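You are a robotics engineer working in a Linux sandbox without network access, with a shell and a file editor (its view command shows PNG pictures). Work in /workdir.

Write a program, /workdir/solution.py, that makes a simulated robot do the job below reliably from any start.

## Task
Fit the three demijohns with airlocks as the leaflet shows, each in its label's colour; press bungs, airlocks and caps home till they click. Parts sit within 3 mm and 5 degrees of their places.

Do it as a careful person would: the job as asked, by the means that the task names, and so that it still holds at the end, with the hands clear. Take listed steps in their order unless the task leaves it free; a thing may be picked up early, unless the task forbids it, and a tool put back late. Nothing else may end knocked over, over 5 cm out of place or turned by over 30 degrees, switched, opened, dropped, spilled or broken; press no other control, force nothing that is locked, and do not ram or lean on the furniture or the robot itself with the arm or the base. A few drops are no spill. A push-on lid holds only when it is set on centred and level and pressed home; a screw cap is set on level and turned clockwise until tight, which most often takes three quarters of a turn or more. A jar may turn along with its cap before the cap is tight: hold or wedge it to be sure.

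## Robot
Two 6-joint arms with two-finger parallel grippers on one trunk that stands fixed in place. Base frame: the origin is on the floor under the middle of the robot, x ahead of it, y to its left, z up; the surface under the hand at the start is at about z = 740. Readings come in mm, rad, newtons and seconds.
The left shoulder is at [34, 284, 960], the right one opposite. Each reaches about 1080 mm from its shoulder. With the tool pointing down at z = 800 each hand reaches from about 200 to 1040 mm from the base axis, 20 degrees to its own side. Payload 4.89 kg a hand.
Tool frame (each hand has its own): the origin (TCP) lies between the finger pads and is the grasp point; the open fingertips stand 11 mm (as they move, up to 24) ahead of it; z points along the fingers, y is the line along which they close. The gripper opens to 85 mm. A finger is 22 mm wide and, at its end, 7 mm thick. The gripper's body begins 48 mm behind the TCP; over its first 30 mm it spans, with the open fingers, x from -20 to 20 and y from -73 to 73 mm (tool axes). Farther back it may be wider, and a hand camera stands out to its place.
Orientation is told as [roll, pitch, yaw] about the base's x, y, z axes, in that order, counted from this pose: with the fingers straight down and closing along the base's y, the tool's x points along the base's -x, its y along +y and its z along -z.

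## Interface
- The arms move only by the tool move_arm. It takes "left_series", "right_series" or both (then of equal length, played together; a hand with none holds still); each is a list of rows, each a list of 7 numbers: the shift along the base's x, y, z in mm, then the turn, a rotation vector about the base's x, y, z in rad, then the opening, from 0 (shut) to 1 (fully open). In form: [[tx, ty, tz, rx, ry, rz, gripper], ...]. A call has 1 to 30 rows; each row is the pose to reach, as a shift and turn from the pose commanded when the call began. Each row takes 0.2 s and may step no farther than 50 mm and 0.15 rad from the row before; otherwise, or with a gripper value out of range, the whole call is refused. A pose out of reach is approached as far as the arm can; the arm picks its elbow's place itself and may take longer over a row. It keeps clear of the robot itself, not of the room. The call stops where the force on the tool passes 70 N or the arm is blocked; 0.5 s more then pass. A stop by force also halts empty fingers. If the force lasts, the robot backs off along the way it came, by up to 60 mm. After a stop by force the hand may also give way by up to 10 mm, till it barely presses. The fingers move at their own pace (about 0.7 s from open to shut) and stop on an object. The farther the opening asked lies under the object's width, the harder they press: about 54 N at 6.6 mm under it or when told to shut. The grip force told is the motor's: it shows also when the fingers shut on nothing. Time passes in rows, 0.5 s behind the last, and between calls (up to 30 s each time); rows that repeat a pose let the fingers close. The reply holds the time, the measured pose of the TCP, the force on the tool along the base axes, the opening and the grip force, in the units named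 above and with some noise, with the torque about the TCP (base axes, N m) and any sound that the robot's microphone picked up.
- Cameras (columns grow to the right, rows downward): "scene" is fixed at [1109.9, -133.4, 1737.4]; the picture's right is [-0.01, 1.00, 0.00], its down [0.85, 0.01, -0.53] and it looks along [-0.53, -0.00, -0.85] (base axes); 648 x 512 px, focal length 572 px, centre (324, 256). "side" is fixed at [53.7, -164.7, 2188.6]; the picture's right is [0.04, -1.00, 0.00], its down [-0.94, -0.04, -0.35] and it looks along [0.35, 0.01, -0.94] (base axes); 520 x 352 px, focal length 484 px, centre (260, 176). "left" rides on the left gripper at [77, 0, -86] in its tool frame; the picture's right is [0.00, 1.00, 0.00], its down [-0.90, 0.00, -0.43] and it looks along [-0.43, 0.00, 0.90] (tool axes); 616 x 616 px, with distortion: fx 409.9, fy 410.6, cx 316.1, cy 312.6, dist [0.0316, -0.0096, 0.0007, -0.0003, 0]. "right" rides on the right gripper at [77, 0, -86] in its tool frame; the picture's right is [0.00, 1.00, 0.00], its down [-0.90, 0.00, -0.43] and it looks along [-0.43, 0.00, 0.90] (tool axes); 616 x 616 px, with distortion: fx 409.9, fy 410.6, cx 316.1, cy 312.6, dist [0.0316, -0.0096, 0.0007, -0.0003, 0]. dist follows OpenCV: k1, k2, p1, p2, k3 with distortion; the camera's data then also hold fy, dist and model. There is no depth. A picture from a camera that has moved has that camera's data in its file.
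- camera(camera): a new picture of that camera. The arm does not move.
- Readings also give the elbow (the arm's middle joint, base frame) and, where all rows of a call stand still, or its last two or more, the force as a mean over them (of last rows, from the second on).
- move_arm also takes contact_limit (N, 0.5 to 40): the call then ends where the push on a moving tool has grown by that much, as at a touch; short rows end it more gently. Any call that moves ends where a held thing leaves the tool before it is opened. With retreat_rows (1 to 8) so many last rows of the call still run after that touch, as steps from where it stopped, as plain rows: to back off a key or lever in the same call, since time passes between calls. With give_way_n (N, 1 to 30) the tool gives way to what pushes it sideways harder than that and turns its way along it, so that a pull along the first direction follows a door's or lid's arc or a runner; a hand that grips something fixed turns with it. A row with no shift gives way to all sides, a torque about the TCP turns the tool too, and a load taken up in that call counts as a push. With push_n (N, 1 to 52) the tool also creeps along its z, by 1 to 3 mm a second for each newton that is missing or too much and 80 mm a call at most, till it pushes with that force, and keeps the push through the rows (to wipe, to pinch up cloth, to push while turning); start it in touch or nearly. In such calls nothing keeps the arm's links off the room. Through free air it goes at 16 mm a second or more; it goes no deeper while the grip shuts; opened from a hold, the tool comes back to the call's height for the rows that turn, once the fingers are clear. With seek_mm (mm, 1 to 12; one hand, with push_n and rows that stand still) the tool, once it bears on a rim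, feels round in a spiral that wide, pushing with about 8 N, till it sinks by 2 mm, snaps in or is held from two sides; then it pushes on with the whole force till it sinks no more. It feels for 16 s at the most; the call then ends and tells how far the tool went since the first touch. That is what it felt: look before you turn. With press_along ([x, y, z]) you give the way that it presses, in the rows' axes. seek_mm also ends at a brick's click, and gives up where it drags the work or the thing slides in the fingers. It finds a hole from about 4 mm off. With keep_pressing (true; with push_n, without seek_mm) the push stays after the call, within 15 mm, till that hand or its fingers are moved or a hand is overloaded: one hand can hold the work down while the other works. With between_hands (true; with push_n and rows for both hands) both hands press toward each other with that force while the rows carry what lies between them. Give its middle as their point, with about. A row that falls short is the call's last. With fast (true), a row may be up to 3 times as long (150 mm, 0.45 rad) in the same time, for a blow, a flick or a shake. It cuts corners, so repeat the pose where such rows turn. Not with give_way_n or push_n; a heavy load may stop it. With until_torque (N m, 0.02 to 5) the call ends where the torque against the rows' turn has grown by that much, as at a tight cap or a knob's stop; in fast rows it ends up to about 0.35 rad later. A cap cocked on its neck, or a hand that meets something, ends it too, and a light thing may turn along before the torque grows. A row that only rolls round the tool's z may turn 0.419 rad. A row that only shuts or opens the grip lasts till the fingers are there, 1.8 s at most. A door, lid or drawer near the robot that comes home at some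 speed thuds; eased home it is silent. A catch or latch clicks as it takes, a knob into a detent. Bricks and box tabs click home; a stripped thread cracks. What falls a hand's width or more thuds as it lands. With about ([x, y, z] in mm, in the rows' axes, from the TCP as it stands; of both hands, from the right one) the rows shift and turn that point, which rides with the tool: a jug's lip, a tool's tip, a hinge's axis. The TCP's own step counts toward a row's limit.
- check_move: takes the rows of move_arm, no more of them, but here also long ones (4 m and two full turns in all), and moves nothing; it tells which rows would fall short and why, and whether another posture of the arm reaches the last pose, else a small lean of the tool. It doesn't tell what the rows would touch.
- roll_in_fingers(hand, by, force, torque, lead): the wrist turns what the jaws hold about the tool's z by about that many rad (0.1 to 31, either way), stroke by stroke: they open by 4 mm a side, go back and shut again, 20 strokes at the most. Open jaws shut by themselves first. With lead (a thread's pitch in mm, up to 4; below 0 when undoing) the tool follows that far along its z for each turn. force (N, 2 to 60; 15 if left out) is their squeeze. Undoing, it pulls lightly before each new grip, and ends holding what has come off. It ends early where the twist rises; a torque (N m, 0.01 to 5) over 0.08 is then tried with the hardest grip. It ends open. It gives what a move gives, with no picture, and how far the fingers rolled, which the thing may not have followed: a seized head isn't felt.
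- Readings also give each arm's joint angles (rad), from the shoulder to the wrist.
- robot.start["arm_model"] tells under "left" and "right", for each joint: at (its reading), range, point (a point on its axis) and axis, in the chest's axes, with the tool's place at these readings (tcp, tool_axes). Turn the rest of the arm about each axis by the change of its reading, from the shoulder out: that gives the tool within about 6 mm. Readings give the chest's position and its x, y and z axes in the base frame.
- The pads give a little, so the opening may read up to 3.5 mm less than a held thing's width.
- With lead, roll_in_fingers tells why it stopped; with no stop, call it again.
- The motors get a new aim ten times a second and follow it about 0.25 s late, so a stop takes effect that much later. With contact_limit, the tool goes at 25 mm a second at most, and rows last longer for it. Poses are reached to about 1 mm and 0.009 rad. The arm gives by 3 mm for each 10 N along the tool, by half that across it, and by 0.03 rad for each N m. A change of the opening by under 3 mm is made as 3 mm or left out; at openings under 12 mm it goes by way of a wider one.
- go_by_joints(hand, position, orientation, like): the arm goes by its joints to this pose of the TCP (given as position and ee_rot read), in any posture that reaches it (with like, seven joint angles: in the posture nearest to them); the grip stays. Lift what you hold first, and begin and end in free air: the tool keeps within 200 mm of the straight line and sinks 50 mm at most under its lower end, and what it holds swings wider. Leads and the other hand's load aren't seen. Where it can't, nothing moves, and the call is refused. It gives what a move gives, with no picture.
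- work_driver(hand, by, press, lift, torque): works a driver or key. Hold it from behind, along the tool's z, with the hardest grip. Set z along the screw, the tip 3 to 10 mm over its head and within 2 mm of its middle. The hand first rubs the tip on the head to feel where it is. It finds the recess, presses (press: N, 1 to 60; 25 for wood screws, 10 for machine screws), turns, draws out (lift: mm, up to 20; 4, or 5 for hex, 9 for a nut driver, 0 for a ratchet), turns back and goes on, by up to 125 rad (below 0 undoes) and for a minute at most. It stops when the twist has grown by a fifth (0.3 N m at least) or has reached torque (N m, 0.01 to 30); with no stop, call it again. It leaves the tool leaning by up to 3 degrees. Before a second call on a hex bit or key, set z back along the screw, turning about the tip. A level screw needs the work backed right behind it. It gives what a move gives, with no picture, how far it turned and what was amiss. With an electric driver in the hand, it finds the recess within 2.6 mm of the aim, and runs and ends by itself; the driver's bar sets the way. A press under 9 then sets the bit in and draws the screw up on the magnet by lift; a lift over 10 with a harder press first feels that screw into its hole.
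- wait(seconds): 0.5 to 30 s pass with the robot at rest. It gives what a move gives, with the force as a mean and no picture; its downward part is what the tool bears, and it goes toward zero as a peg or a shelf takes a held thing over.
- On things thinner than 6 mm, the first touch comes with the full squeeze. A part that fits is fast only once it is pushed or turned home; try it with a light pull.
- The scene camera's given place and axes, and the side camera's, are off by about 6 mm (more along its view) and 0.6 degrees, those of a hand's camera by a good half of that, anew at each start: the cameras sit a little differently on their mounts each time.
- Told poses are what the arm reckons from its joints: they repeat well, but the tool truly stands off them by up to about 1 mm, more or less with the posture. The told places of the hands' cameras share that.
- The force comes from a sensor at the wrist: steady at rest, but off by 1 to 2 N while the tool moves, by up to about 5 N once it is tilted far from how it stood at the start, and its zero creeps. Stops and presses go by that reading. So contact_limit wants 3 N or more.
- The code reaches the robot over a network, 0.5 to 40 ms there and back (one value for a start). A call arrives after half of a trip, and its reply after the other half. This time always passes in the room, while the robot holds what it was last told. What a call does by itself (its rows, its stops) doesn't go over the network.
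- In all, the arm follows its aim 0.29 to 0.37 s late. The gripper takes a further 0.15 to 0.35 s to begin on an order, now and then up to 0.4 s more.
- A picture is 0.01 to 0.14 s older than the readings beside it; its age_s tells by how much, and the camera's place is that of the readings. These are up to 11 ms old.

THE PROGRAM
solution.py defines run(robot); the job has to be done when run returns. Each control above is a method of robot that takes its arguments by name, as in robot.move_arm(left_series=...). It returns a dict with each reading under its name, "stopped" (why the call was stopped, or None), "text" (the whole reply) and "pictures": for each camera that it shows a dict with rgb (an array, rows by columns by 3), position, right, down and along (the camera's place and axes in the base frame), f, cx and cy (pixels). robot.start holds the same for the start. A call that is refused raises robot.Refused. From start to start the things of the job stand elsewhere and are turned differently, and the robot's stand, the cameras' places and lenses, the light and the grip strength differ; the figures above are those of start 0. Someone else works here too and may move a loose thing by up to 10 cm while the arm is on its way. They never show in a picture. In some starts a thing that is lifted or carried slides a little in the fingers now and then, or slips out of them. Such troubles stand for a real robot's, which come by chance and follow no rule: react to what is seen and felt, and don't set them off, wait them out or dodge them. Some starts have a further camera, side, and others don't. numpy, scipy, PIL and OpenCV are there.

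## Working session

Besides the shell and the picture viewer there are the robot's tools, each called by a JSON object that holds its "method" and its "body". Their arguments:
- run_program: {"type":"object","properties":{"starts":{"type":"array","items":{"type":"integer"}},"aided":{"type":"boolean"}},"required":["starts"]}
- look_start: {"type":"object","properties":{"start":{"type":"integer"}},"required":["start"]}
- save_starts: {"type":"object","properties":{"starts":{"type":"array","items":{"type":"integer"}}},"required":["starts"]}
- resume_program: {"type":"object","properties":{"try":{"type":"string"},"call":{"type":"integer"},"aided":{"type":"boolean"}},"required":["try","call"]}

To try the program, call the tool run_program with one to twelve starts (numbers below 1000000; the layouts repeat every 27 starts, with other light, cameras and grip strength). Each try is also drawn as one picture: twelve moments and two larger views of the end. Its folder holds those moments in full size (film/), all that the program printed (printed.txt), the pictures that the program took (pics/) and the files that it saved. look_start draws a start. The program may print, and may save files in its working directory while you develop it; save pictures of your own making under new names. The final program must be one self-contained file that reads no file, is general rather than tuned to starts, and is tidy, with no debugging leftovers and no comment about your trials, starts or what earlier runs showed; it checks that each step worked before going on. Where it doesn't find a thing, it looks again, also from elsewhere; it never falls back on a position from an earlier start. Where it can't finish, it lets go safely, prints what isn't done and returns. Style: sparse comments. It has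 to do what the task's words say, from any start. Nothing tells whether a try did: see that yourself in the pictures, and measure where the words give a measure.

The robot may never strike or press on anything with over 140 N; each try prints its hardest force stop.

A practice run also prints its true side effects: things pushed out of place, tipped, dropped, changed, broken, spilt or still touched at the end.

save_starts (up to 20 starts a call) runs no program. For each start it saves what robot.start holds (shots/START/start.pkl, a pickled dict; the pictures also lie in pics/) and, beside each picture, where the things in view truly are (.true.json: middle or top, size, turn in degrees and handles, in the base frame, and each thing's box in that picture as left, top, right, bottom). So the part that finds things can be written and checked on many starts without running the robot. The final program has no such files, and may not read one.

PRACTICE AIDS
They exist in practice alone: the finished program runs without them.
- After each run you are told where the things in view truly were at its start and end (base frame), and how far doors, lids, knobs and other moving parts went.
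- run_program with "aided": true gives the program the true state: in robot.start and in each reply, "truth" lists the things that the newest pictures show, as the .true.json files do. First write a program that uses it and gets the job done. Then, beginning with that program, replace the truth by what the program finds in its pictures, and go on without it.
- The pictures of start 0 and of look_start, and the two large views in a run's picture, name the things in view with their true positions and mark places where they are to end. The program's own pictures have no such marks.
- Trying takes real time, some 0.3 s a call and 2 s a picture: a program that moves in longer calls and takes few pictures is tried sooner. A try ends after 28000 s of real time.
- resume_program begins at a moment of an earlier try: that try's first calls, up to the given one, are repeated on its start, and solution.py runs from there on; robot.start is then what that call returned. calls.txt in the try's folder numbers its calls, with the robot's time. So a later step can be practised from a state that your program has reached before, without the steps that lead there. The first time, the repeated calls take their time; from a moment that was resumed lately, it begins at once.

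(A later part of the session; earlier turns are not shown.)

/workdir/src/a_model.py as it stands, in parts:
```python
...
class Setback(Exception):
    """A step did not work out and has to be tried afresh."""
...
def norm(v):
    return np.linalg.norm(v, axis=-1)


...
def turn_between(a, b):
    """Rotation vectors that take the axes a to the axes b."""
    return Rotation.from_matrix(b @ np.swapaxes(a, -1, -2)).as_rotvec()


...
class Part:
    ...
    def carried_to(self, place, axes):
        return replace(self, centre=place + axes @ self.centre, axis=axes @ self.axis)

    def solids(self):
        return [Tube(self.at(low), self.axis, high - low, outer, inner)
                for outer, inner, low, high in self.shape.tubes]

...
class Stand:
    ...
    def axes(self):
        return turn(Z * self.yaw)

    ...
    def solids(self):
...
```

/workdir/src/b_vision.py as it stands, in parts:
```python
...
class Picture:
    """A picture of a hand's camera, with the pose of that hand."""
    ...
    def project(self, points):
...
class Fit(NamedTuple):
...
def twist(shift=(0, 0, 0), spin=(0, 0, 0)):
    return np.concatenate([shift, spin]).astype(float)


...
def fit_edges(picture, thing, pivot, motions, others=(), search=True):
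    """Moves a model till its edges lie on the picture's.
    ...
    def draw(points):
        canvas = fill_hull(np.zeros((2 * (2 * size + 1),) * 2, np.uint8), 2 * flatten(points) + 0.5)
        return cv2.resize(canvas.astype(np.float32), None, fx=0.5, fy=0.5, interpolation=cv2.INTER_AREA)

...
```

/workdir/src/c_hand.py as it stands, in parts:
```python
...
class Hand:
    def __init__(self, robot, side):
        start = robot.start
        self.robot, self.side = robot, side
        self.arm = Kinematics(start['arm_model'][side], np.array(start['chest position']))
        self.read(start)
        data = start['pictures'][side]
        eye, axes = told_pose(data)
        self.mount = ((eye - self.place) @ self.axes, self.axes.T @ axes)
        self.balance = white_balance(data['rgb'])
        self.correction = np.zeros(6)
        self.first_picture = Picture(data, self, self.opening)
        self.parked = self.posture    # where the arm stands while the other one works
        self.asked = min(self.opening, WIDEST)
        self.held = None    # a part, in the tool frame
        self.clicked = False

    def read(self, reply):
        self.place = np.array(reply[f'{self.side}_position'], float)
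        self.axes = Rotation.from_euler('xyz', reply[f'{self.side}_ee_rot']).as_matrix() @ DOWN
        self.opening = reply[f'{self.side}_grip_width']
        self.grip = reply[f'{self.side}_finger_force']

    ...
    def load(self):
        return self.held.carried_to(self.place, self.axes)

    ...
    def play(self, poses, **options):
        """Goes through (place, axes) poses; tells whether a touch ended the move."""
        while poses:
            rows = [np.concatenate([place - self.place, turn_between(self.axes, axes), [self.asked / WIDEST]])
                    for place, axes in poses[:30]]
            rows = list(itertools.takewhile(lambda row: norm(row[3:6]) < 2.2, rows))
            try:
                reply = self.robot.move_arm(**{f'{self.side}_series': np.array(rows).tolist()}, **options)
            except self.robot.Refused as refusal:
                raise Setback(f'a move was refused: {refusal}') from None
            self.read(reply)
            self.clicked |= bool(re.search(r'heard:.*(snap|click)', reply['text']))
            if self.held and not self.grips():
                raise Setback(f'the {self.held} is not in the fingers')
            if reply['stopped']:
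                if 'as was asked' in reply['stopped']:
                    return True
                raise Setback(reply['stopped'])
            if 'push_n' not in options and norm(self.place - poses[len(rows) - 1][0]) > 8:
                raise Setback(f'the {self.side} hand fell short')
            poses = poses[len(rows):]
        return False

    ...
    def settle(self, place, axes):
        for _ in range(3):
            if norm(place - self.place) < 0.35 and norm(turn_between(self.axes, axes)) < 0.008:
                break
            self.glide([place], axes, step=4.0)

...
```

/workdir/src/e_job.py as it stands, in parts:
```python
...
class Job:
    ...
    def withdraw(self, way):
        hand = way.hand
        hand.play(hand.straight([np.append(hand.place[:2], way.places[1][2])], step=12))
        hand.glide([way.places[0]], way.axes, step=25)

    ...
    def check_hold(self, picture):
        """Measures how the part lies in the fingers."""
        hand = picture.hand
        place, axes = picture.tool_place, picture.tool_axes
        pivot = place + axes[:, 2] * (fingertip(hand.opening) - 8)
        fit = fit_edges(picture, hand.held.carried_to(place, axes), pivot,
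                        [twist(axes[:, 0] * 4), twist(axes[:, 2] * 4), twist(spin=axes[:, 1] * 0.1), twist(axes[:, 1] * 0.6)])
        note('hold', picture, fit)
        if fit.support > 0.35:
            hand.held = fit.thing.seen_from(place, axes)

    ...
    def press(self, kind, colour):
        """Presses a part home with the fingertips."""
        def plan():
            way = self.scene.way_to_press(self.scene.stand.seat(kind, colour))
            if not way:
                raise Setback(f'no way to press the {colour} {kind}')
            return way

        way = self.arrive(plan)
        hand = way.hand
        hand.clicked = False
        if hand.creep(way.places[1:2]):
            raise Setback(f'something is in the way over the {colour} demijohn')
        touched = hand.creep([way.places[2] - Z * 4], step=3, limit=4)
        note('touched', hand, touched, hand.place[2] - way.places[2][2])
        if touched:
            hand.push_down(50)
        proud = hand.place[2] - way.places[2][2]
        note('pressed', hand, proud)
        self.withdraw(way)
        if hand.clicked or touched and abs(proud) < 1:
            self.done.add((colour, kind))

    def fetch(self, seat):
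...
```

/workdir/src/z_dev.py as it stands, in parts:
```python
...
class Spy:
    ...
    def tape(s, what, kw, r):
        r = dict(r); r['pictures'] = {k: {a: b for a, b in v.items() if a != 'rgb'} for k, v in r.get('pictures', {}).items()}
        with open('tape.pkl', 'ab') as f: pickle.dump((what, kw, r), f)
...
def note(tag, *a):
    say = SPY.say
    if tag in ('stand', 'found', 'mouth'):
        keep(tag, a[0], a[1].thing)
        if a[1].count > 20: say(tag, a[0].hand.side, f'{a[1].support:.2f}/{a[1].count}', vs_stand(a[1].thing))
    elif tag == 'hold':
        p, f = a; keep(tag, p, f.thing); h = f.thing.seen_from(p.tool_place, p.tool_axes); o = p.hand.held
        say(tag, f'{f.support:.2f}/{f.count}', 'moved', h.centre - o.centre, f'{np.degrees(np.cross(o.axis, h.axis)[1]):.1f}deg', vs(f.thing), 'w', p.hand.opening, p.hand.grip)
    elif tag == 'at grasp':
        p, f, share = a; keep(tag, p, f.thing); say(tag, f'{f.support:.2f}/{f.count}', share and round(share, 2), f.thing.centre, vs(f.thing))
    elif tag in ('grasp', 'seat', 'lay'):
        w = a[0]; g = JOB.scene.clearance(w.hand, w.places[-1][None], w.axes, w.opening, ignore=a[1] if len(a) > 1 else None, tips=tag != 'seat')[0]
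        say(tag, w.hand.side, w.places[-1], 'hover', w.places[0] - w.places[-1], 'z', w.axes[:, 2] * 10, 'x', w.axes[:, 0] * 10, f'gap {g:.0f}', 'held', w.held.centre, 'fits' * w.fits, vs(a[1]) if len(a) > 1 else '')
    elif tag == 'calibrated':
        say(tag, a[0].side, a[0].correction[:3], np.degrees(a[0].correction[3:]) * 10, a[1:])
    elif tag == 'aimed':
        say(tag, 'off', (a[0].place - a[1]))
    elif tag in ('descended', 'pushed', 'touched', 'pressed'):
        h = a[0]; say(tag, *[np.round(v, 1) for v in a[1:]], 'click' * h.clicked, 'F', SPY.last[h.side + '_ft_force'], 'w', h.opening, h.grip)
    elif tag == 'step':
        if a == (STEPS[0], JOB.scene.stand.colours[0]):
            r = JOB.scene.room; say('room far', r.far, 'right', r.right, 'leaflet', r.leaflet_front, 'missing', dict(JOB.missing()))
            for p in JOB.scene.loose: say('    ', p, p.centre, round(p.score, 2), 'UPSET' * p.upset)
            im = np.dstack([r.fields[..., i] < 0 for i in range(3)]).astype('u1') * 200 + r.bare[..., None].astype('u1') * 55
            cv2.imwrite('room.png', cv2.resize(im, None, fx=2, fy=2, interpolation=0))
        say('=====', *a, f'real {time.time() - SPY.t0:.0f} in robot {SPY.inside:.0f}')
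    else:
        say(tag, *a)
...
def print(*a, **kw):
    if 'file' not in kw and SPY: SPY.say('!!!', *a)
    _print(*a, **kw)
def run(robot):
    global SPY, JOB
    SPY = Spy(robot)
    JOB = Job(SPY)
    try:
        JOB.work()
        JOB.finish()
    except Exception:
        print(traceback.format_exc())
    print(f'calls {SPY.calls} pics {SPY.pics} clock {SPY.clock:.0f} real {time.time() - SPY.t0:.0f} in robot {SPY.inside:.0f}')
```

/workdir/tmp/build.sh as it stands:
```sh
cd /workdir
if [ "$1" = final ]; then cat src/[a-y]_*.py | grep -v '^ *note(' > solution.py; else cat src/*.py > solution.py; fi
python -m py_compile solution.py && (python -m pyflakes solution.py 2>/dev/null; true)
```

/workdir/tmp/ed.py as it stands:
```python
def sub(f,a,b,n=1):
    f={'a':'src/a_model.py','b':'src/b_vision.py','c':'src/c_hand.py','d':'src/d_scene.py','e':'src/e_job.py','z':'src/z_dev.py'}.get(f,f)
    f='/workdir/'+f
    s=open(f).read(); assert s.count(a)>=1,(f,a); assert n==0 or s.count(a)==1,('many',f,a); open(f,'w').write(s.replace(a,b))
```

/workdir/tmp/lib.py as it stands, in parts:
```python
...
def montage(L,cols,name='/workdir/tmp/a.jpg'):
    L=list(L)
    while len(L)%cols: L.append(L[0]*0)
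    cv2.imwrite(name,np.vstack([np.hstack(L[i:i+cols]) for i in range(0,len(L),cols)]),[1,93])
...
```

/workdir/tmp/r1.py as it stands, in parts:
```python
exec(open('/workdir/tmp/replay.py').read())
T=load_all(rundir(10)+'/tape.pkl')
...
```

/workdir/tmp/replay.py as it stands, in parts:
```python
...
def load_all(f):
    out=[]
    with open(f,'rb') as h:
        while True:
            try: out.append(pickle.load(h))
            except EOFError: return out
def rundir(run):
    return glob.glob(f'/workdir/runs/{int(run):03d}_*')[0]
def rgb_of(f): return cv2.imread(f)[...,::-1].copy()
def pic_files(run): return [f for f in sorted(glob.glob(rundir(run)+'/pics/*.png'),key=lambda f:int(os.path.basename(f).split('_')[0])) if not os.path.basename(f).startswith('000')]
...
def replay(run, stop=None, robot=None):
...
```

```bash
cd /workdir && cat runs/011_start0/log.txt | cut -c1-200 | grep -v '^ \|^Traceb\|^numpy'
```

```text
[0 p0 0s] found right 0.87/586 [ 669.9 -141.9] 0.0 err [-0.1 -1.9] 0.0
[4 p1 14s] stand right 0.78/131 [ 663.8 -140.6] -3.0
[6 p2 19s] stand right 0.85/395 [ 670. -142.] -0.0 err [ 0. -2.] -0.0
[8 p3 23s] stand right 0.80/59 [ 670.1 -141.6] -0.1
[10 p4 26s] stand right 0.79/290 [ 671.4 -140.9] 0.0 err [ 1.4 -0.9] 0.0
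[15 p6 44s] stand left 0.70/179 [ 673.5 -137.2] 0.2
[18 p7 50s] stand right 0.64/99 [ 670.3 -141.2] 0.0
[25 p10 64s] stand left 0.92/71 [ 674.6 -140.4] -0.3
[33 p14 79s] calibrated left [-0.5 -0.5 -0.7] [ 1.1 -2.8 -0.5] (24, 0.09246651717211307)
[42 p18 101s] calibrated right [ 1.8 -2.4 -0.8] [-2.9 -0.4  0.3] (35, 0.13863186344852352)
[42 p18 101s] stand right 0.89/610 [ 669.4 -140.3] -0.0 err [-0.6 -0.3] -0.0
[42 p18 101s] stand left 0.85/274 [ 670.9 -139.8] 0.4 err [0.9 0.2] 0.4
[42 p18 101s] stand right 0.78/134 [ 663.3 -140. ] -3.1 err [-6.7 -0. ] -3.1
[42 p18 101s] stand right 0.84/421 [ 669.8 -140.2] -0.0 err [-0.2 -0.2] -0.0
[42 p18 101s] stand right 0.80/64 [ 670.1 -145.3] -0.2 err [ 0.1 -5.3] -0.2
[42 p18 101s] stand right 0.81/290 [ 669.8 -140.6] 0.0 err [-0.2 -0.6] 0.0
[42 p18 101s] stand left 0.76/168 [ 672.5 -139.7] 0.2 err [2.5 0.3] 0.2
[42 p18 101s] stand right 0.79/72 [ 663.9 -139.2] 0.1 err [-6.1  0.8] 0.1
[42 p18 101s] stand left 0.95/71 [ 671.1 -141.3] -0.3 err [ 1.1 -1.3] -0.3
[42 p18 101s] room far 1110.0 right -755.0 leaflet 905.0 missing {}
[42 p18 101s]      red airlock [ 833.6 -229.2  759. ] 0.95 
[42 p18 101s]      yellow collar [ 790.1 -106.8  746. ] 0.81 
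[42 p18 101s]      red collar [566.3 -29.5 746. ] 0.94 
[42 p18 101s]      yellow bung [868.6  89.  754. ] 0.95 
[42 p18 101s]      red cap [ 518.2 -213.6  750.5] 0.95 
[42 p18 101s]      blue cap [ 385.7 -211.4  750.5] 0.97 
[42 p18 101s]      blue airlock [ 571.2 -435.4  759. ] 0.94 
[42 p18 101s]      white float [ 621.5 -352.7  755.5] 0.94 
[42 p18 101s]      yellow cap [ 530.7 -574.5  750.5] 0.97 
[42 p18 101s]      yellow airlock [ 841.1 -313.1  759. ] 0.91 
[42 p18 101s]      red bung [685.6 121.  754. ] 0.96 
[42 p18 101s]      blue collar [621.2 290.6 746. ] 0.93 
[42 p18 101s]      white float [466.7 -51.  755.5] 0.98 
[42 p18 101s]      blue bung [458.3  14.7 754. ] 0.96 
[42 p18 101s]      white float [412.3  73.4 755.5] 0.94 
[42 p18 101s] ===== collar blue real 100 in robot 64
[45 p19 123s] grasp right [621.1 289.8 761.9] hover [  0.   0. 105.] z [  0.   0. -10.] x [ 2.6 -9.7  0. ] gap 41 held [ 0.   0.  15.9] fits err [-0.9 -0.2  0. ] tilt 0/0
[47 p20 128s] at grasp 0.70/232 0.97 [621.3 290.1 746. ] err [-0.7  0.1  0. ] tilt 0/0
[52 p21 136s] hold 0.71/227 moved [-0.1 -0.2 -0.1] -0.5deg err [-0.5  0.1 -0.2] tilt 1/0 w 53.6 25.3
[52 p21 136s] stand right 0.78/386 [ 669.4 -140.4] -0.0 err [-0.6 -0.4] -0.0
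[53 p21 140s] seat right [ 669.1 -260.2  913.9] hover [ 0.5  0.  78. ] z [ -0.1  -0.  -10. ] x [-10.    0.    0.1] gap 25 held [-0.4 -0.2 15.9]  
[55 p22 142s] hold 0.70/226 moved [-0.3 -0.1  0.2] -0.7deg err [-0.4 -0.7  0.1] tilt 1/1 w 53.6 25.6
[55 p22 142s] mouth right 0.48/122 [ 669.5 -140.3] -0.0 err [-0.5 -0.3] -0.0
[58 p22 146s] aimed off [-0.4  0.7 24.5]
[59 p22 149s]    . stopped in row 11 (right hand): the force on the tool changed by as much as was asked; the commanded pose now lies on the row's line, as far along as the tool got
[59 p22 149s] !!! Traceback (most recent call last):

[59 p22 149s] !!! calls 59 pics 22 clock 149 real 136 in robot 96
```

```bash
cd /workdir && python - <<'E'
exec(open('tmp/ed.py').read())
sub('z',"np.round(v, 1) for v in a[1:]","round(float(v), 1) for v in a[1:]")
sub('z',"print(traceback.format_exc())","print(traceback.format_exc(limit=-3)[-900:])")
E
bash tmp/build.sh
```

```text
(no output)
```

{"method": "run_program", "body": {"starts": [0], "aided": true}}

```text
start 0: the program ran to its end; ended at 410 s after 203 calls; force stops 0; side effects: none; picture: runs/012_start0/film.png
truly, at the start (base frame, mm): red neck collar middle [566.0, -29.0, 746.0], turned -90.0 degrees; bell float middle [467.0, -51.0, 755.0], turned 118.0 degrees; yellow neck collar middle [790.0, -106.0, 746.0], turned -110.0 degrees; bell float middle [413.0, 74.0, 755.0], turned -44.0 degrees; blue neck collar middle [622.0, 290.0, 746.0], turned 112.0 degrees; bell float middle [623.0, -352.0, 755.0], turned 97.0 degrees; red bung middle [686.0, 120.0, 754.0], turned 135.0 degrees; red airlock middle [834.0, -229.0, 759.0], turned -160.0 degrees; red dust cap middle [520.0, -213.0, 750.0], turned 154.0 degrees; yellow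 bung middle [867.0, 89.0, 754.0], turned 144.0 degrees; yellow airlock middle [841.0, -313.0, 759.0], turned -11.0 degrees; yellow dust cap middle [532.0, -574.0, 750.0], turned 56.0 degrees; blue bung middle [459.0, 15.0, 754.0], turned -114.0 degrees; blue airlock middle [572.0, -435.0, 759.0], turned -101.0 degrees; blue dust cap middle [387.0, -211.0, 750.0], turned -5.0 degrees; demijohn stand middle [670.0, -140.0, 827.0], turned -90.0 degrees
truly, at the end (base frame, mm): red neck collar middle [671.0, -20.0, 898.0], turned -90.0 degrees; bell float middle [467.0, -51.0, 755.0], turned 118.0 degrees; yellow neck collar middle [670.0, -140.0, 898.0], turned -155.0 degrees; bell float middle [413.0, 74.0, 755.0], turned -44.0 degrees; blue neck collar middle [670.0, -260.0, 898.0], turned 112.0 degrees; bell float middle [623.0, -352.0, 755.0], turned 97.0 degrees; red bung middle [686.0, 120.0, 754.0], turned 135.0 degrees; red airlock middle [834.0, -229.0, 759.0], turned -160.0 degrees; red dust cap middle [520.0, -213.0, 750.0], turned 154.0 degrees; yellow bung middle [867.0, 89.0, 754.0], turned 144.0 degrees; yellow airlock middle [841.0, -313.0, 759.0], turned -11.0 degrees; yellow dust cap middle [532.0, -574.0, 750.0], turned 56.0 degrees; blue bung middle [670.0, -260.0, 914.0], turned -162.0 degrees; blue airlock middle [572.0, -435.0, 759.0], turned -101.0 degrees; blue dust cap middle [387.0, -211.0, 750.0], turned -5.0 degrees
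Trying again: the right hand fell short
Trying again: stopped in row 2 (right hand): the held thing left the tool; the commanded pose is now the measured one
Trying again: the right hand fell short
Trying again: the right hand fell short
Trying again: the right hand fell short
Trying again: the right hand fell short
Trying again: the right hand fell short
Trying again: the right hand fell short
Trying again: the right hand fell short
Not done: red bung, yellow bung, blue bung, red airlock, yellow airlock, blue airlock, red float, yellow float, blue float, red cap, yellow cap, blue cap
calls 203 pics 50 clock 410 real 401 in robot 314
```

```bash
cd /workdir && cat > tmp/log.sh <<'E'
# log.sh RUN [FROM_CALL [TO_CALL]]
f=$(ls -d /workdir/runs/$(printf %03d $1)_*)/log.txt
awk -v a=${2:-0} -v b=${3:-99999} '{n=substr($1,2)+0} /^\[/ && n>=a && n<=b' $f | sed 's/; the commanded pose now lies.*//; s/the force on the tool changed by as much as was asked/TOUCH/; s/  */ /g' | cut -c1-${W:-190}
E
bash tmp/log.sh 12 59
```

```text
[59 p20 157s] . stopped in row 11 (right hand): TOUCH
[59 p20 157s] descended 1.0 0.2 22.0 F [-0.2, 0.2, 0.4] w 53.3 25.5
[62 p20 161s] ===== collar yellow real 135 in robot 98
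[64 p21 164s] stand right 0.79/178 [ 669.8 -140.1] 0.1 err [-0.2 -0.1] 0.1
[65 p21 167s] grasp right [ 790.2 -106.4 761.9] hover [ 0. 0. 195.] z [ 0. 0. -10.] x [-5. -8.7 0. ] gap 15 held [ 0. 0. 15.9] fits err [ 0.2 -0.4 0. ] tilt 0/0
[67 p22 176s] at grasp 0.79/232 0.97 [ 790.1 -106.4 746. ] err [ 0.1 -0.4 0. ] tilt 0/0
[72 p23 183s] hold 0.78/227 moved [-0.4 0. 0.1] -0.8deg err [-0.4 -0. -0.2] tilt 1/0 w 53.3 25.1
[72 p23 183s] stand right 0.71/552 [ 669.3 -140.1] -0.1 err [-0.7 -0.1] -0.1
[73 p23 186s] seat right [ 668.8 -140.2 914.6] hover [ 0.6 0.2 78. ] z [ -0.1 -0. -10. ] x [-9.7 -2.6 0.1] gap 25 held [-0.7 0. 16.6] 
[75 p24 188s] hold 0.76/229 moved [-0.1 -0.1 0.1] -0.0deg err [-0.2 -0.2 0.4] tilt 0/1 w 53.3 25.6
[75 p24 188s] mouth right 0.66/123 [ 670. -140.4] -0.1 err [ 0. -0.4] -0.1
[78 p24 192s] aimed off [ 0.1 0.6 25.6]
[79 p24 195s] . stopped in row 12 (right hand): TOUCH
[79 p24 195s] descended 1.0 0.3 22.0 F [0.2, 0.2, 0.6] w 53.3 25.0
[82 p24 199s] ===== collar red real 168 in robot 125
[84 p25 202s] stand right 0.63/284 [ 671.1 -140.2] 0.1 err [ 1.1 -0.2] 0.1
[85 p25 206s] grasp right [565.6 -29.5 764.1] hover [-42.5 -11.4 199.2] z [ 2.5 0.7 -9.7] x [-9.3 -2.5 -2.6] gap 19 held [ 5. 0. 17.4] fits err [-0.7 -0.6 0. ] tilt 0/0
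[87 p26 215s] at grasp 0.74/230 1.0 [565.7 -29.6 746. ] err [-0.3 -0.6 0. ] tilt 0/0
[92 p27 222s] hold 0.79/215 moved [ 0. -0. -0.4] -0.6deg err [-0.2 -0. 0.1] tilt 1/1 w 52.2 20.5
[92 p27 222s] stand right 0.68/278 [ 668.3 -140.3] -0.6 err [-1.7 -0.3] -0.6
[93 p27 224s] seat right [670.1 -20.1 915.6] hover [-12.3 -3.3 76.4] z [ 2.5 0.7 -9.7] x [-9.3 -2.5 -2.5] gap 25 held [ 5.1 -0. 16.8] 
[95 p28 227s] hold 0.68/213 moved [-0.1 0. 0.1] 0.1deg err [0. 0.2 0.8] tilt 0/1 w 52.2 20.2
[95 p28 227s] mouth right 0.56/117 [ 668.9 -140.2] -0.6 err [-1.1 -0.2] -0.6
[98 p28 230s] aimed off [ 0.1 -0.4 25. ]
[99 p28 233s] . stopped in row 11 (right hand): TOUCH
[99 p28 233s] descended 1.0 0.6 22.0 F [0.5, 0.5, 0.7] w 52.2 20.5
[102 p28 237s] ===== bung blue real 203 in robot 154
[104 p29 239s] stand right 0.97/30 [ 663.2 -135.2] -0.2 err [-6.8 4.8] -0.2
[105 p29 242s] grasp right [458.5 15. 777.9] hover [ 0. 0. 165.] z [ 0. 0. -10.] x [-7.1 -7.1 0. ] gap 23 held [ 0. 0. 23.9] fits err [-0.5 -0. 0. ] tilt 0/0
[107 p30 249s] at grasp 0.70/152 1.0 [458.8 14.9 754. ] err [-0.2 -0.1 0. ] tilt 0/0
[112 p31 257s] hold 0.48/121 moved [-3.3 0.2 3.7] -2.1deg err [ 3.3 0.4 -3. ] tilt 2/0 w 34.8 12.9
[112 p31 257s] stand right 0.67/334 [ 669.3 -140.3] -0.0 err [-0.7 -0.3] -0.0
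[113 p31 260s] seat right [ 667.4 -260.5 941.9] hover [ 1.9 0. 70. ] z [ -0.4 -0. -10. ] x [-10. 0. 0.4] gap 43 held [-2.9 0.2 27.8] 
[115 p32 262s] hold 0.55/142 moved [ 2. -0.3 -2.5] 0.8deg err [ 0.7 -0.3 -0.7] tilt 1/2 w 36.6 21.1
[115 p32 262s] mouth right 0.87/83 [ 669.1 -140.1] -0.0 err [-0.9 -0.1] -0.0
[116 p32 263s] aimed off [ 0. -0.3 17. ]
[117 p32 265s] . stopped in row 6 (right hand): TOUCH
[117 p32 265s] descended 1.0 8.3 14.0 F [3.5, 1.4, -3.9] w 37.4 22.8
[118 p32 267s] pushed 4.1 F [0.7, -0.3, 15.1] w 37.4 23.1
[123 p33 272s] stand right 0.65/392 [ 669.6 -139.6] 0.1 err [-0.4 0.4] 0.1
[126 p33 280s] . stopped in row 7 (right hand): TOUCH
[126 p33 280s] touched 1.0 4.8 F [-0.4, 0.6, 0.6] w 24.1 0.1
[127 p33 282s] . heard: snap
[127 p33 282s] pressed -0.5 click F [2.2, 0.6, 33.0] w 26.3 1.4
[128 p33 283s] !!! Trying again: the right hand fell short
[130 p34 285s] stand right 0.74/303 [ 669.6 -140.5] 0.1 err [-0.4 -0.5] 0.1
[132 p35 288s] stand right 0.74/392 [ 669.2 -140.2] 0.2 err [-0.8 -0.2] 0.2
[135 p35 296s] . stopped in row 8 (right hand): TOUCH
[135 p35 296s] touched 1.0 -0.5 F [-0.1, 0.1, 0.5] w 24.1 0.4
[136 p35 298s] pressed -0.7 F [-9.4, -1.0, 46.5] w 24.4 5.3
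[137 p35 299s] . stopped in row 2 (right hand): the held thing left the tool; the commanded pose is now the measured one
[137 p35 299s] !!! Trying again: stopped in row 2 (right hand): the held thing left the tool; the commanded pose is now the measured one
[139 p36 301s] stand right 0.72/295 [ 669.4 -140.6] 0.1 err [-0.6 -0.6] 0.1
[141 p37 304s] stand right 0.72/392 [ 669.3 -140.2] 0.2 err [-0.7 -0.2] 0.2
[144 p37 312s] . stopped in row 8 (right hand): TOUCH
[144 p37 312s] touched 1.0 -0.2 F [0.2, 0.0, 0.4] w 22.6 0.0
[145 p37 313s] pressed -0.3 F [-7.7, -0.5, 46.6] w 23.7 5.5
[146 p37 314s] !!! Trying again: the right hand fell short
[148 p38 316s] stand right 0.69/287 [ 669.7 -140.4] 0.1 err [-0.3 -0.4] 0.1
[150 p39 319s] stand right 0.71/392 [ 669.5 -140.3] 0.1 err [-0.5 -0.3] 0.1
[153 p39 327s] . stopped in row 8 (right hand): TOUCH
[153 p39 327s] touched 1.0 -0.6 F [-0.3, 0.2, 0.8] w 22.6 0.1
[154 p39 328s] pressed -0.8 F [-8.2, -1.0, 46.5] w 23.7 4.7
[155 p39 329s] !!! Trying again: the right hand fell short
[157 p40 331s] stand right 0.70/289 [ 669.5 -140.4] 0.2 err [-0.5 -0.4] 0.2
[159 p41 334s] stand right 0.72/392 [ 669.6 -140.4] 0.2 err [-0.4 -0.4] 0.2
[162 p41 342s] . stopped in row 9 (right hand): TOUCH
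[162 p41 342s] touched 1.0 -0.2 F [-0.2, -0.1, 0.6] w 22.6 0.0
[163 p41 343s] pressed -0.3 F [-8.6, 0.1, 46.5] w 23.7 4.7
[164 p41 344s] !!! Trying again: the right hand fell short
[166 p42 346s] stand right 0.72/289 [ 669.9 -140.4] 0.1 err [-0.1 -0.4] 0.1
[168 p43 349s] stand right 0.73/392 [ 669.6 -140.4] 0.1 err [-0.4 -0.4] 0.1
[171 p43 356s] . stopped in row 9 (right hand): TOUCH
[171 p43 356s] touched 1.0 -0.3 F [-0.1, 0.2, 0.8] w 22.6 0.0
[172 p43 358s] pressed -0.5 F [-9.3, -1.1, 46.4] w 23.7 4.4
[173 p43 359s] !!! Trying again: the right hand fell short
[175 p44 360s] stand right 0.70/290 [ 669.7 -140.6] 0.1 err [-0.3 -0.6] 0.1
[177 p45 363s] stand right 0.73/390 [ 669.6 -140.1] 0.1 err [-0.4 -0.1] 0.1
[180 p45 371s] . stopped in row 9 (right hand): TOUCH
[180 p45 371s] touched 1.0 -0.4 F [0.2, 0.2, 0.7] w 22.6 0.1
[181 p45 373s] pressed -0.5 F [-8.9, 0.2, 45.8] w 23.7 4.7
[182 p45 374s] !!! Trying again: the right hand fell short
[184 p46 375s] stand right 0.72/289 [ 669.3 -140.4] 0.2 err [-0.7 -0.4] 0.2
[186 p47 378s] stand right 0.71/392 [ 669.3 -140.1] 0.2 err [-0.7 -0.1] 0.2
[189 p47 386s] . stopped in row 9 (right hand): TOUCH
[189 p47 386s] touched 1.0 -0.4 F [-0.1, 0.1, 1.1] w 22.6 0.0
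[190 p47 387s] pressed -0.6 F [-7.8, -1.1, 46.6] w 23.7 5.2
[191 p47 388s] !!! Trying again: the right hand fell short
[193 p48 390s] stand right 0.70/288 [ 669.3 -140.8] 0.2 err [-0.7 -0.8] 0.2
[195 p49 393s] stand right 0.73/390 [ 669.6 -140.3] 0.2 err [-0.4 -0.3] 0.2
[198 p49 401s] . stopped in row 9 (right hand): TOUCH
[198 p49 401s] touched 1.0 -0.5 F [-0.3, -0.1, 0.8] w 22.6 0.0
[199 p49 402s] pressed -0.6 F [-8.3, -1.0, 46.7] w 23.7 5.2
[200 p49 403s] !!! Trying again: the right hand fell short
[202 p50 405s] stand right 0.70/292 [ 669.5 -140.3] 0.1 err [-0.5 -0.3] 0.1
[203 p50 410s] !!! Not done: red bung, yellow bung, blue bung, red airlock, yellow airlock, blue airlock, red float, yellow float, blue float, red cap, yellow cap, blue cap
[203 p50 410s] !!! calls 203 pics 50 clock 410 real 401 in robot 314
```

```bash
cd /workdir && cat > tmp/tape.py <<'E'
import pickle,sys,glob,numpy as np
np.set_printoptions(precision=1,suppress=True,linewidth=200)
T=[]
with open(glob.glob(f'/workdir/runs/{int(sys.argv[1]):03d}_*')[0]+'/tape.pkl','rb') as h:
    while True:
        try: T.append(pickle.load(h))
        except EOFError: break
for i in range(int(sys.argv[2]),min(int(sys.argv[3])+1,len(T))):
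    w,k,r=T[i]
    if w=='camera': print(i,'pic'); continue
    s='right' if 'right_series' in k else 'left'; rows=np.array(k[s+'_series'])
    print(i,f"{r['clock']:.1f}",s[0],len(rows),rows[-1,:3],np.degrees(rows[-1,3:6]),f'w{rows[-1,6]*85:.0f}',{a:b for a,b in k.items() if 'series' not in a and a!='press_along'} or '','->',r[s+'_position'],np.degrees(r[s+'_ee_rot']),'F',r[s+'_ft_force'],r[s+'_grip_width'],r[s+'_finger_force'],'STOP' if r['stopped'] else '','snap' if 'snap' in r['text'] else '')
E
python tmp/tape.py 12 106 129; python tmp/tape.py 12 134 138;  python tmp/tape.py 12 53 62
```

```text
106 248.9 r 7 [  -0.4    0.4 -164.9] [0. 0. 0.] w52 {'contact_limit': 7.0} -> [458.4, 15.9, 778.1] [ 0.1  0.  45.1] F [-0.3, 0.2, 0.2] 52.5 0.0  
107 pic
108 250.3 r 1 [0. 0. 0.] [0. 0. 0.] w33  -> [458.4, 15.9, 778.5] [ 0.1  0.  45.1] F [0.1, 0.6, 0.4] 34.8 13.4  
109 251.5 r 3 [ 0.   0.  34.4] [0. 0. 0.] w33  -> [458.3, 16.1, 812.6] [ 0.1  0.  45.1] F [0.1, 0.1, -0.7] 34.8 13.5  
110 253.5 r 7 [  0.2  -1.1 130.3] [-0.1 -0.1 -0.1] w33  -> [458.6, 14.7, 943.7] [ 0.1  0.  45.1] F [0.6, 0.3, -0.9] 34.8 13.2  
111 256.8 r 13 [ 208.9 -275.    64.4] [ -0.1  -0.  -45.1] w33  -> [667.4, -260.6, 1007.8] [-0.3 -0.3 -0.2] F [0.1, 0.5, -1.0] 34.8 12.9  
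112 pic
113 259.5 r 2 [1.8 0.1 4. ] [0.3 2.5 0.2] w33  -> [669.0, -260.4, 1011.7] [ 0.2  2.3 -0.2] F [-0.2, 0.6, -0.7] 34.8 12.7  
114 262.1 r 2 [ -1.6  -0.1 -49.8] [0. 0. 0.] w33 {'contact_limit': 7.0} -> [668.0, -260.3, 961.5] [ 0.2  2.2 -0.2] F [0.4, 0.0, -0.3] 36.6 21.1  
115 pic
116 263.4 r 3 [ 1.1  0.2 -5.2] [-0.  -0.   0.1] w33  -> [669.1, -260.4, 956.3] [ 0.2  2.2 -0.2] F [0.2, -0.1, 0.3] 37.4 24.6  
117 265.1 r 8 [ -0.    0.3 -19. ] [-0.  -0.   0.1] w33 {'contact_limit': 4} -> [669.6, -259.9, 947.6] [0.2 2.1 0.4] F [3.5, 1.4, -3.9] 37.4 22.8 STOP 
118 266.6 r 4 [0. 0. 0.] [0. 0. 0.] w33 {'push_n': 18} -> [669.7, -259.7, 943.4] [0.2 1.9 0.3] F [0.7, -0.3, 15.1] 37.4 23.1  
119 268.6 r 1 [0. 0. 0.] [0. 0. 0.] w48  -> [669.7, -259.7, 943.4] [0.2 1.9 0.3] F [0.3, 0.1, 0.6] 48.1 0.0  
120 269.6 r 2 [ 0.   0.  18.5] [0. 0. 0.] w48  -> [669.2, -259.8, 955.0] [0.2 2.4 0.3] F [0.3, 0.3, -0.4] 48.1 0.1  
121 271.1 r 4 [ 0.  -0.7 56.8] [-0.2 -0.3 -0.3] w48  -> [668.7, -260.9, 1011.6] [-0.3  2.2 -0.1] F [0.1, -0.1, -0.6] 48.1 0.1  
122 272.1 r 2 [ 0.5  0.6 10.6] [ 0.3 -2.2  0.1] w24  -> [669.0, -259.9, 1022.2] [ 0.3  0.1 -0.1] F [0.4, 0.6, -0.7] 24.1 0.1  
123 pic
124 275.0 r 2 [ 0.7  0.3 -0. ] [-0.3 -0.1  0.1] w24  -> [670.2, -259.8, 1022.7] [-0.3 -0.4 -0.1] F [0.2, 0.8, -0.7] 24.1 0.1  
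125 277.6 r 2 [ -0.5   0.2 -50.5] [0. 0. 0.] w24 {'contact_limit': 7.0} -> [669.7, -259.7, 971.9] [-0.2 -0.4 -0.1] F [0.6, 0.1, -0.2] 24.1 0.0  
126 279.5 r 8 [  0.    0.1 -23.7] [0. 0. 0.] w24 {'contact_limit': 4} -> [669.9, -259.9, 957.0] [-0.3 -0.4 -0.1] F [-0.4, 0.6, 0.6] 24.1 0.1 STOP 
127 281.8 r 4 [0. 0. 0.] [0. 0. 0.] w24 {'push_n': 50} -> [671.1, -259.4, 951.7] [-0.3 -0.8 -0.1] F [2.2, 0.6, 33.0] 26.3 1.4  snap
128 283.4 r 2 [ 0.   0.  20.5] [0. 0. 0.] w24  -> [669.6, -259.0, 953.9] [-0.1 -0.2 -0.1] F [0.0, 0.3, -0.5] 24.1 0.2  
129 284.9 r 1 [ 0.  0. 20.] [0. 0. 0.] w24 {'contact_limit': 25} -> [669.1, -258.9, 973.9] [-0.1 -0.2 -0.1] F [0.6, -0.2, -0.4] 24.1 0.0  
134 293.3 r 2 [  0.4  -0.5 -49.7] [0. 0. 0.] w24 {'contact_limit': 7.0} -> [669.6, -260.5, 972.0] [-0.1  0.3  0.4] F [-0.3, 0.3, 0.7] 24.1 0.2  
135 295.6 r 8 [ -0.1   0.3 -23.8] [0. 0. 0.] w24 {'contact_limit': 4} -> [669.9, -260.4, 951.7] [-0.1  0.3  0.4] F [-0.1, 0.1, 0.5] 24.1 0.4 STOP 
136 298.0 r 4 [0. 0. 0.] [0. 0. 0.] w24 {'push_n': 50} -> [669.8, -260.2, 951.5] [-0.1 -0.1  0.4] F [-9.4, -1.0, 46.5] 24.4 5.3  
137 299.1 r 2 [ 0.   0.  20.7] [0. 0. 0.] w24  -> [669.7, -259.9, 951.7] [0.  0.2 0.3] F [0.1, 0.5, -0.4] 24.4 0.2 STOP 
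138 300.6 r 1 [ 0.  0. 20.] [0. 0. 0.] w24 {'contact_limit': 25} -> [670.0, -260.2, 972.3] [0.  0.1 0.3] F [0.3, 0.7, -0.8] 22.6 0.1  
53 148.2 r 2 [-1.6  0.3  0.2] [ 0.3  0.2 -0.3] w49  -> [669.2, -259.7, 992.6] [0.2 0.3 0.3] F [0.1, 0.3, -0.3] 53.3 25.3  
54 150.9 r 2 [ -0.5  -0.4 -50.8] [0. 0. 0.] w49 {'contact_limit': 7.0} -> [668.2, -259.7, 941.2] [0.2 0.3 0.3] F [0.0, 1.0, 0.4] 53.3 25.9  
55 pic
56 152.2 r 2 [ 1.2 -0.6 -2.2] [-0.  -0.1 -0. ] w49  -> [669.1, -260.8, 939.5] [ 0.2  0.3 -0.2] F [0.1, -0.1, 0.3] 53.3 25.8  
57 153.2 r 2 [ 0.3  0.5 -0.5] [-0.  -0.1  0.4] w49  -> [669.4, -259.7, 938.5] [0.2 0.3 0.3] F [0.2, 0.3, -0.2] 53.3 25.1  
58 154.2 r 2 [-0.  -0.6  0.5] [ 0.1 -0.1 -0. ] w49  -> [669.4, -260.8, 939.4] [0.2 0.3 0.3] F [0.0, 0.3, -0.5] 53.3 25.7  
59 157.2 r 11 [ -0.    0.5 -27.4] [ 0.1 -0.1 -0. ] w49 {'contact_limit': 4} -> [669.4, -260.4, 914.2] [0.2 0.3 0.3] F [-0.2, 0.2, 0.4] 53.3 25.5 STOP 
60 158.2 r 1 [0. 0. 0.] [0. 0. 0.] w64  -> [669.4, -260.4, 914.2] [0.2 0.3 0.3] F [-0.3, 0.4, 0.0] 64.4 0.0  
61 159.4 r 3 [ 0.   0.  27.6] [0. 0. 0.] w64  -> [669.4, -260.4, 942.0] [0.2 0.3 0.3] F [0.5, 0.2, -0.3] 64.4 0.0  
62 160.6 r 3 [-0.4  0.3 49.8] [-0.2  0.1 -0.3] w64  -> [669.2, -260.2, 991.5] [0.2 0.3 0.3] F [-0.2, 0.4, -0.4] 64.4 0.1  
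```

```bash
cd /workdir && cat >> tmp/replay.py <<'E'
class H: pass
def states(run):
    files=pic_files(run); d=rundir(run); out=[]
    for s in load_all(d+'/states.pkl'):
        s=dict(s); s['file']=files[s['pic']-1] if s['pic'] else f"{d}/pics/000_{s['side']}.png"; out.append(s)
    return out
def restore(s):
    h=H(); h.mount,h.balance,h.correction,h.side,h.opening=s['mount'],s['balance'],s['correction'],s['side'],s['opening']
    h.held=s['held'] and Part(**s['held'])
    pic=Picture(dict(s['data'],rgb=rgb_of(s['file'])),h,s['opening'])
    thing=(Part if 'kind' in s['thing'] else Stand)(**s['thing'])
    return pic,thing,s['stand'] and Stand(**s['stand']),[Part(**p) for p in s['loose']]
def crop(pic,im,point,half,sc):
    u,v=((pic.project(point)+.5)*sc).astype(int); h=half*sc
    return cv2.copyMakeBorder(im,h,h,h,h,0)[v:v+2*h,u:u+2*h]
E
cat > tmp/s1.py <<'E'
# s1.py RUN tag pic pic ...
exec(open('/workdir/tmp/replay.py').read())
L=[]; half=int(os.environ.get('HALF',85)); sc=int(os.environ.get('SC',3))
for s in states(sys.argv[1]):
    if s['tag'] in sys.argv[2].split(',') and str(s['pic']) in sys.argv[3:]:
        pic,t,st,loose=restore(s)
        load=pic.hand.held and pic.hand.held.carried_to(pic.tool_place,pic.tool_axes)
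        im=draw(pic,[t],sc=sc,others=load.solids() if load and isinstance(t,Stand) else ())
        c=t.centre if isinstance(t,Part) else (load.centre if load else t.centre+Z*150)
        im=crop(pic,im,c,half,sc).copy(); cv2.putText(im,f"{s['pic']} {s['tag']}",(4,16),0,.55,(255,255,255),1); L.append(im)
montage(L,min(len(L),int(os.environ.get('COLS',3))))
E
python tmp/s1.py 12 "at grasp,hold,mouth" 30 31 32 24
```

```text
(no output)
```

View /workdir/tmp/a.jpg

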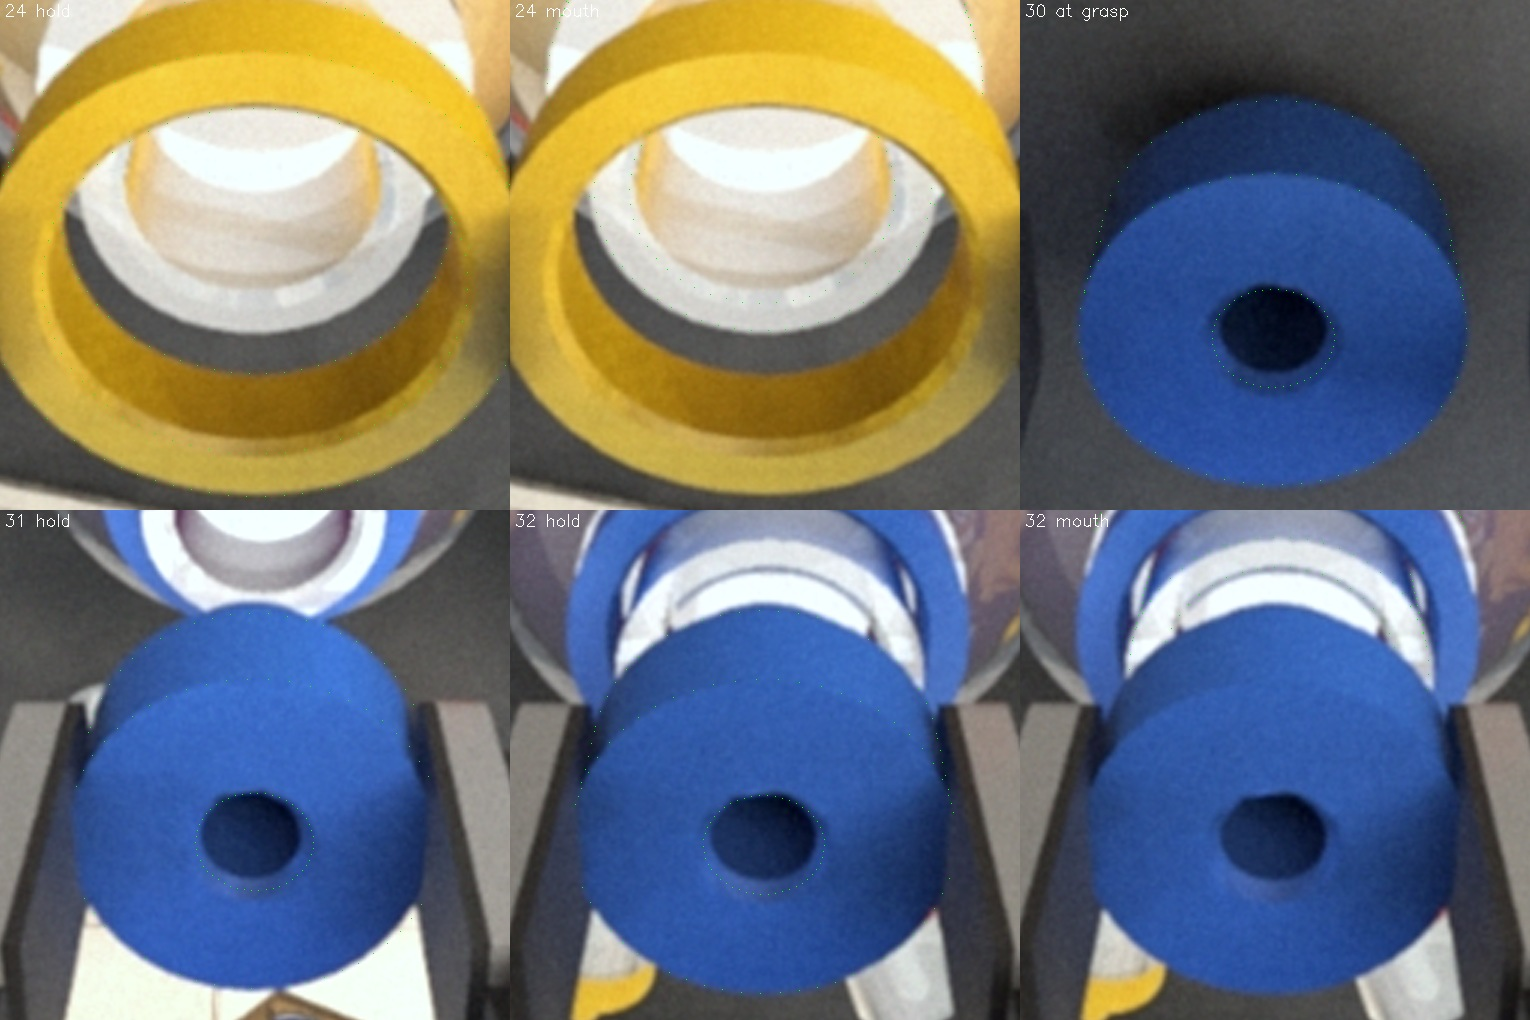

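```bash
cd /workdir && python - <<'E'
exec(open('tmp/ed.py').read())
sub('c',"""        self.clicked = False

""","""        self.clicked = False
        self.sag = 0.0      # how far a push has left the commanded pose under the measured one

""")
sub('c',"""np.concatenate([place - self.place, turn_between""","""np.concatenate([place - self.place + Z * self.sag, turn_between""")
sub('c',"""            self.read(reply)
            self.clicked""","""            self.read(reply)
            self.sag = 0.0 if reply['stopped'] else 0.37 * options.get('push_n', 0)
            self.clicked""")
sub('c',"""                raise Setback(reply['stopped'])
""","""                raise Setback(reply['stopped'].split(';')[0])
""")
sub('c',"""        for _ in range(3):
            if norm(place - self.place) < 0.35 and norm(turn_between(self.axes, axes)) < 0.008:""","""        for _ in range(2):
            if norm((place - self.place)[:2]) < 0.6 and norm(turn_between(self.axes, axes)) < 0.02:""")
sub('e',"""        fit = fit_edges(picture, hand.held.carried_to(place, axes), pivot,
                        [twist(axes[:, 0] * 4), twist(axes[:, 2] * 4), twist(spin=axes[:, 1] * 0.1), twist(axes[:, 1] * 0.6)])
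""","""        load, closing = hand.held.carried_to(place, axes), axes[:, 1]
        across = np.cross(closing, load.axis) * (4 if load.kind == 'airlock' else 0.3)
        fit = fit_edges(picture, load, pivot,
                        [twist(load.axis * 5), twist(across), twist(spin=closing * 0.1), twist(closing * 0.6)])
""")
sub('e',"""        note('pressed', hand, proud)
        self.withdraw(way)
        if hand.clicked or touched and abs(proud) < 1:
            self.done.add((colour, kind))
""","""        note('pressed', hand, proud)
        if hand.clicked or touched and abs(proud) < 1:
            self.done.add((colour, kind))
        self.withdraw(way)
""")
E
bash tmp/build.sh
```

```text
(no output)
```

{"method": "run_program", "body": {"starts": [0], "aided": true}}

```text
start 0: the program ran to its end; ended at 754 s after 362 calls; force stops 0; side effects: none; picture: runs/013_start0/film.png
truly, at the start (base frame, mm): red neck collar middle [566.0, -29.0, 746.0], turned -90.0 degrees; bell float middle [467.0, -51.0, 755.0], turned 118.0 degrees; yellow neck collar middle [790.0, -106.0, 746.0], turned -110.0 degrees; bell float middle [413.0, 74.0, 755.0], turned -44.0 degrees; blue neck collar middle [622.0, 290.0, 746.0], turned 112.0 degrees; bell float middle [623.0, -352.0, 755.0], turned 97.0 degrees; red bung middle [686.0, 120.0, 754.0], turned 135.0 degrees; red airlock middle [834.0, -229.0, 759.0], turned -160.0 degrees; red dust cap middle [520.0, -213.0, 750.0], turned 154.0 degrees; yellow bung middle [867.0, 89.0, 754.0], turned 144.0 degrees; yellow airlock middle [841.0, -313.0, 759.0], turned -11.0 degrees; yellow dust cap middle [532.0, -574.0, 750.0], turned 56.0 degrees; blue bung middle [459.0, 15.0, 754.0],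 turned -114.0 degrees; blue airlock middle [572.0, -435.0, 759.0], turned -101.0 degrees; blue dust cap middle [387.0, -211.0, 750.0], turned -5.0 degrees; demijohn stand middle [670.0, -140.0, 827.0], turned -90.0 degrees
truly, at the end (base frame, mm): red neck collar middle [670.0, -20.0, 898.0], turned -90.0 degrees; bell float middle [671.0, -139.0, 964.0], turned 118.0 degrees; yellow neck collar middle [670.0, -140.0, 898.0], turned -155.0 degrees; bell float middle [671.0, -20.0, 964.0], turned -44.0 degrees; blue neck collar middle [670.0, -260.0, 898.0], turned 112.0 degrees; bell float middle [671.0, -260.0, 964.0], turned 37.0 degrees; red bung middle [670.0, -20.0, 914.0], turned 105.0 degrees; red airlock middle [670.0, -20.0, 942.0], turned -166.0 degrees; red dust cap middle [670.0, -20.0, 976.0], turned 154.0 degrees; yellow bung middle [670.0, -140.0, 914.0], turned 143.0 degrees; yellow airlock middle [670.0, -140.0, 942.0], turned -165.0 degrees; yellow dust cap middle [670.0, -140.0, 976.0], turned 56.0 degrees; blue bung middle [670.0, -260.0, 914.0], turned -166.0 degrees; blue airlock middle [670.0, -260.0, 942.0], turned 164.0 degrees; blue dust cap middle [670.0, -260.0, 976.0], turned -5.0 degrees
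Trying again: the blue bung is not in the fingers
Trying again: stopped in row 2 (right hand): the held thing left the tool
All three demijohns are fitted.
calls 362 pics 86 clock 754 real 767 in robot 675
```

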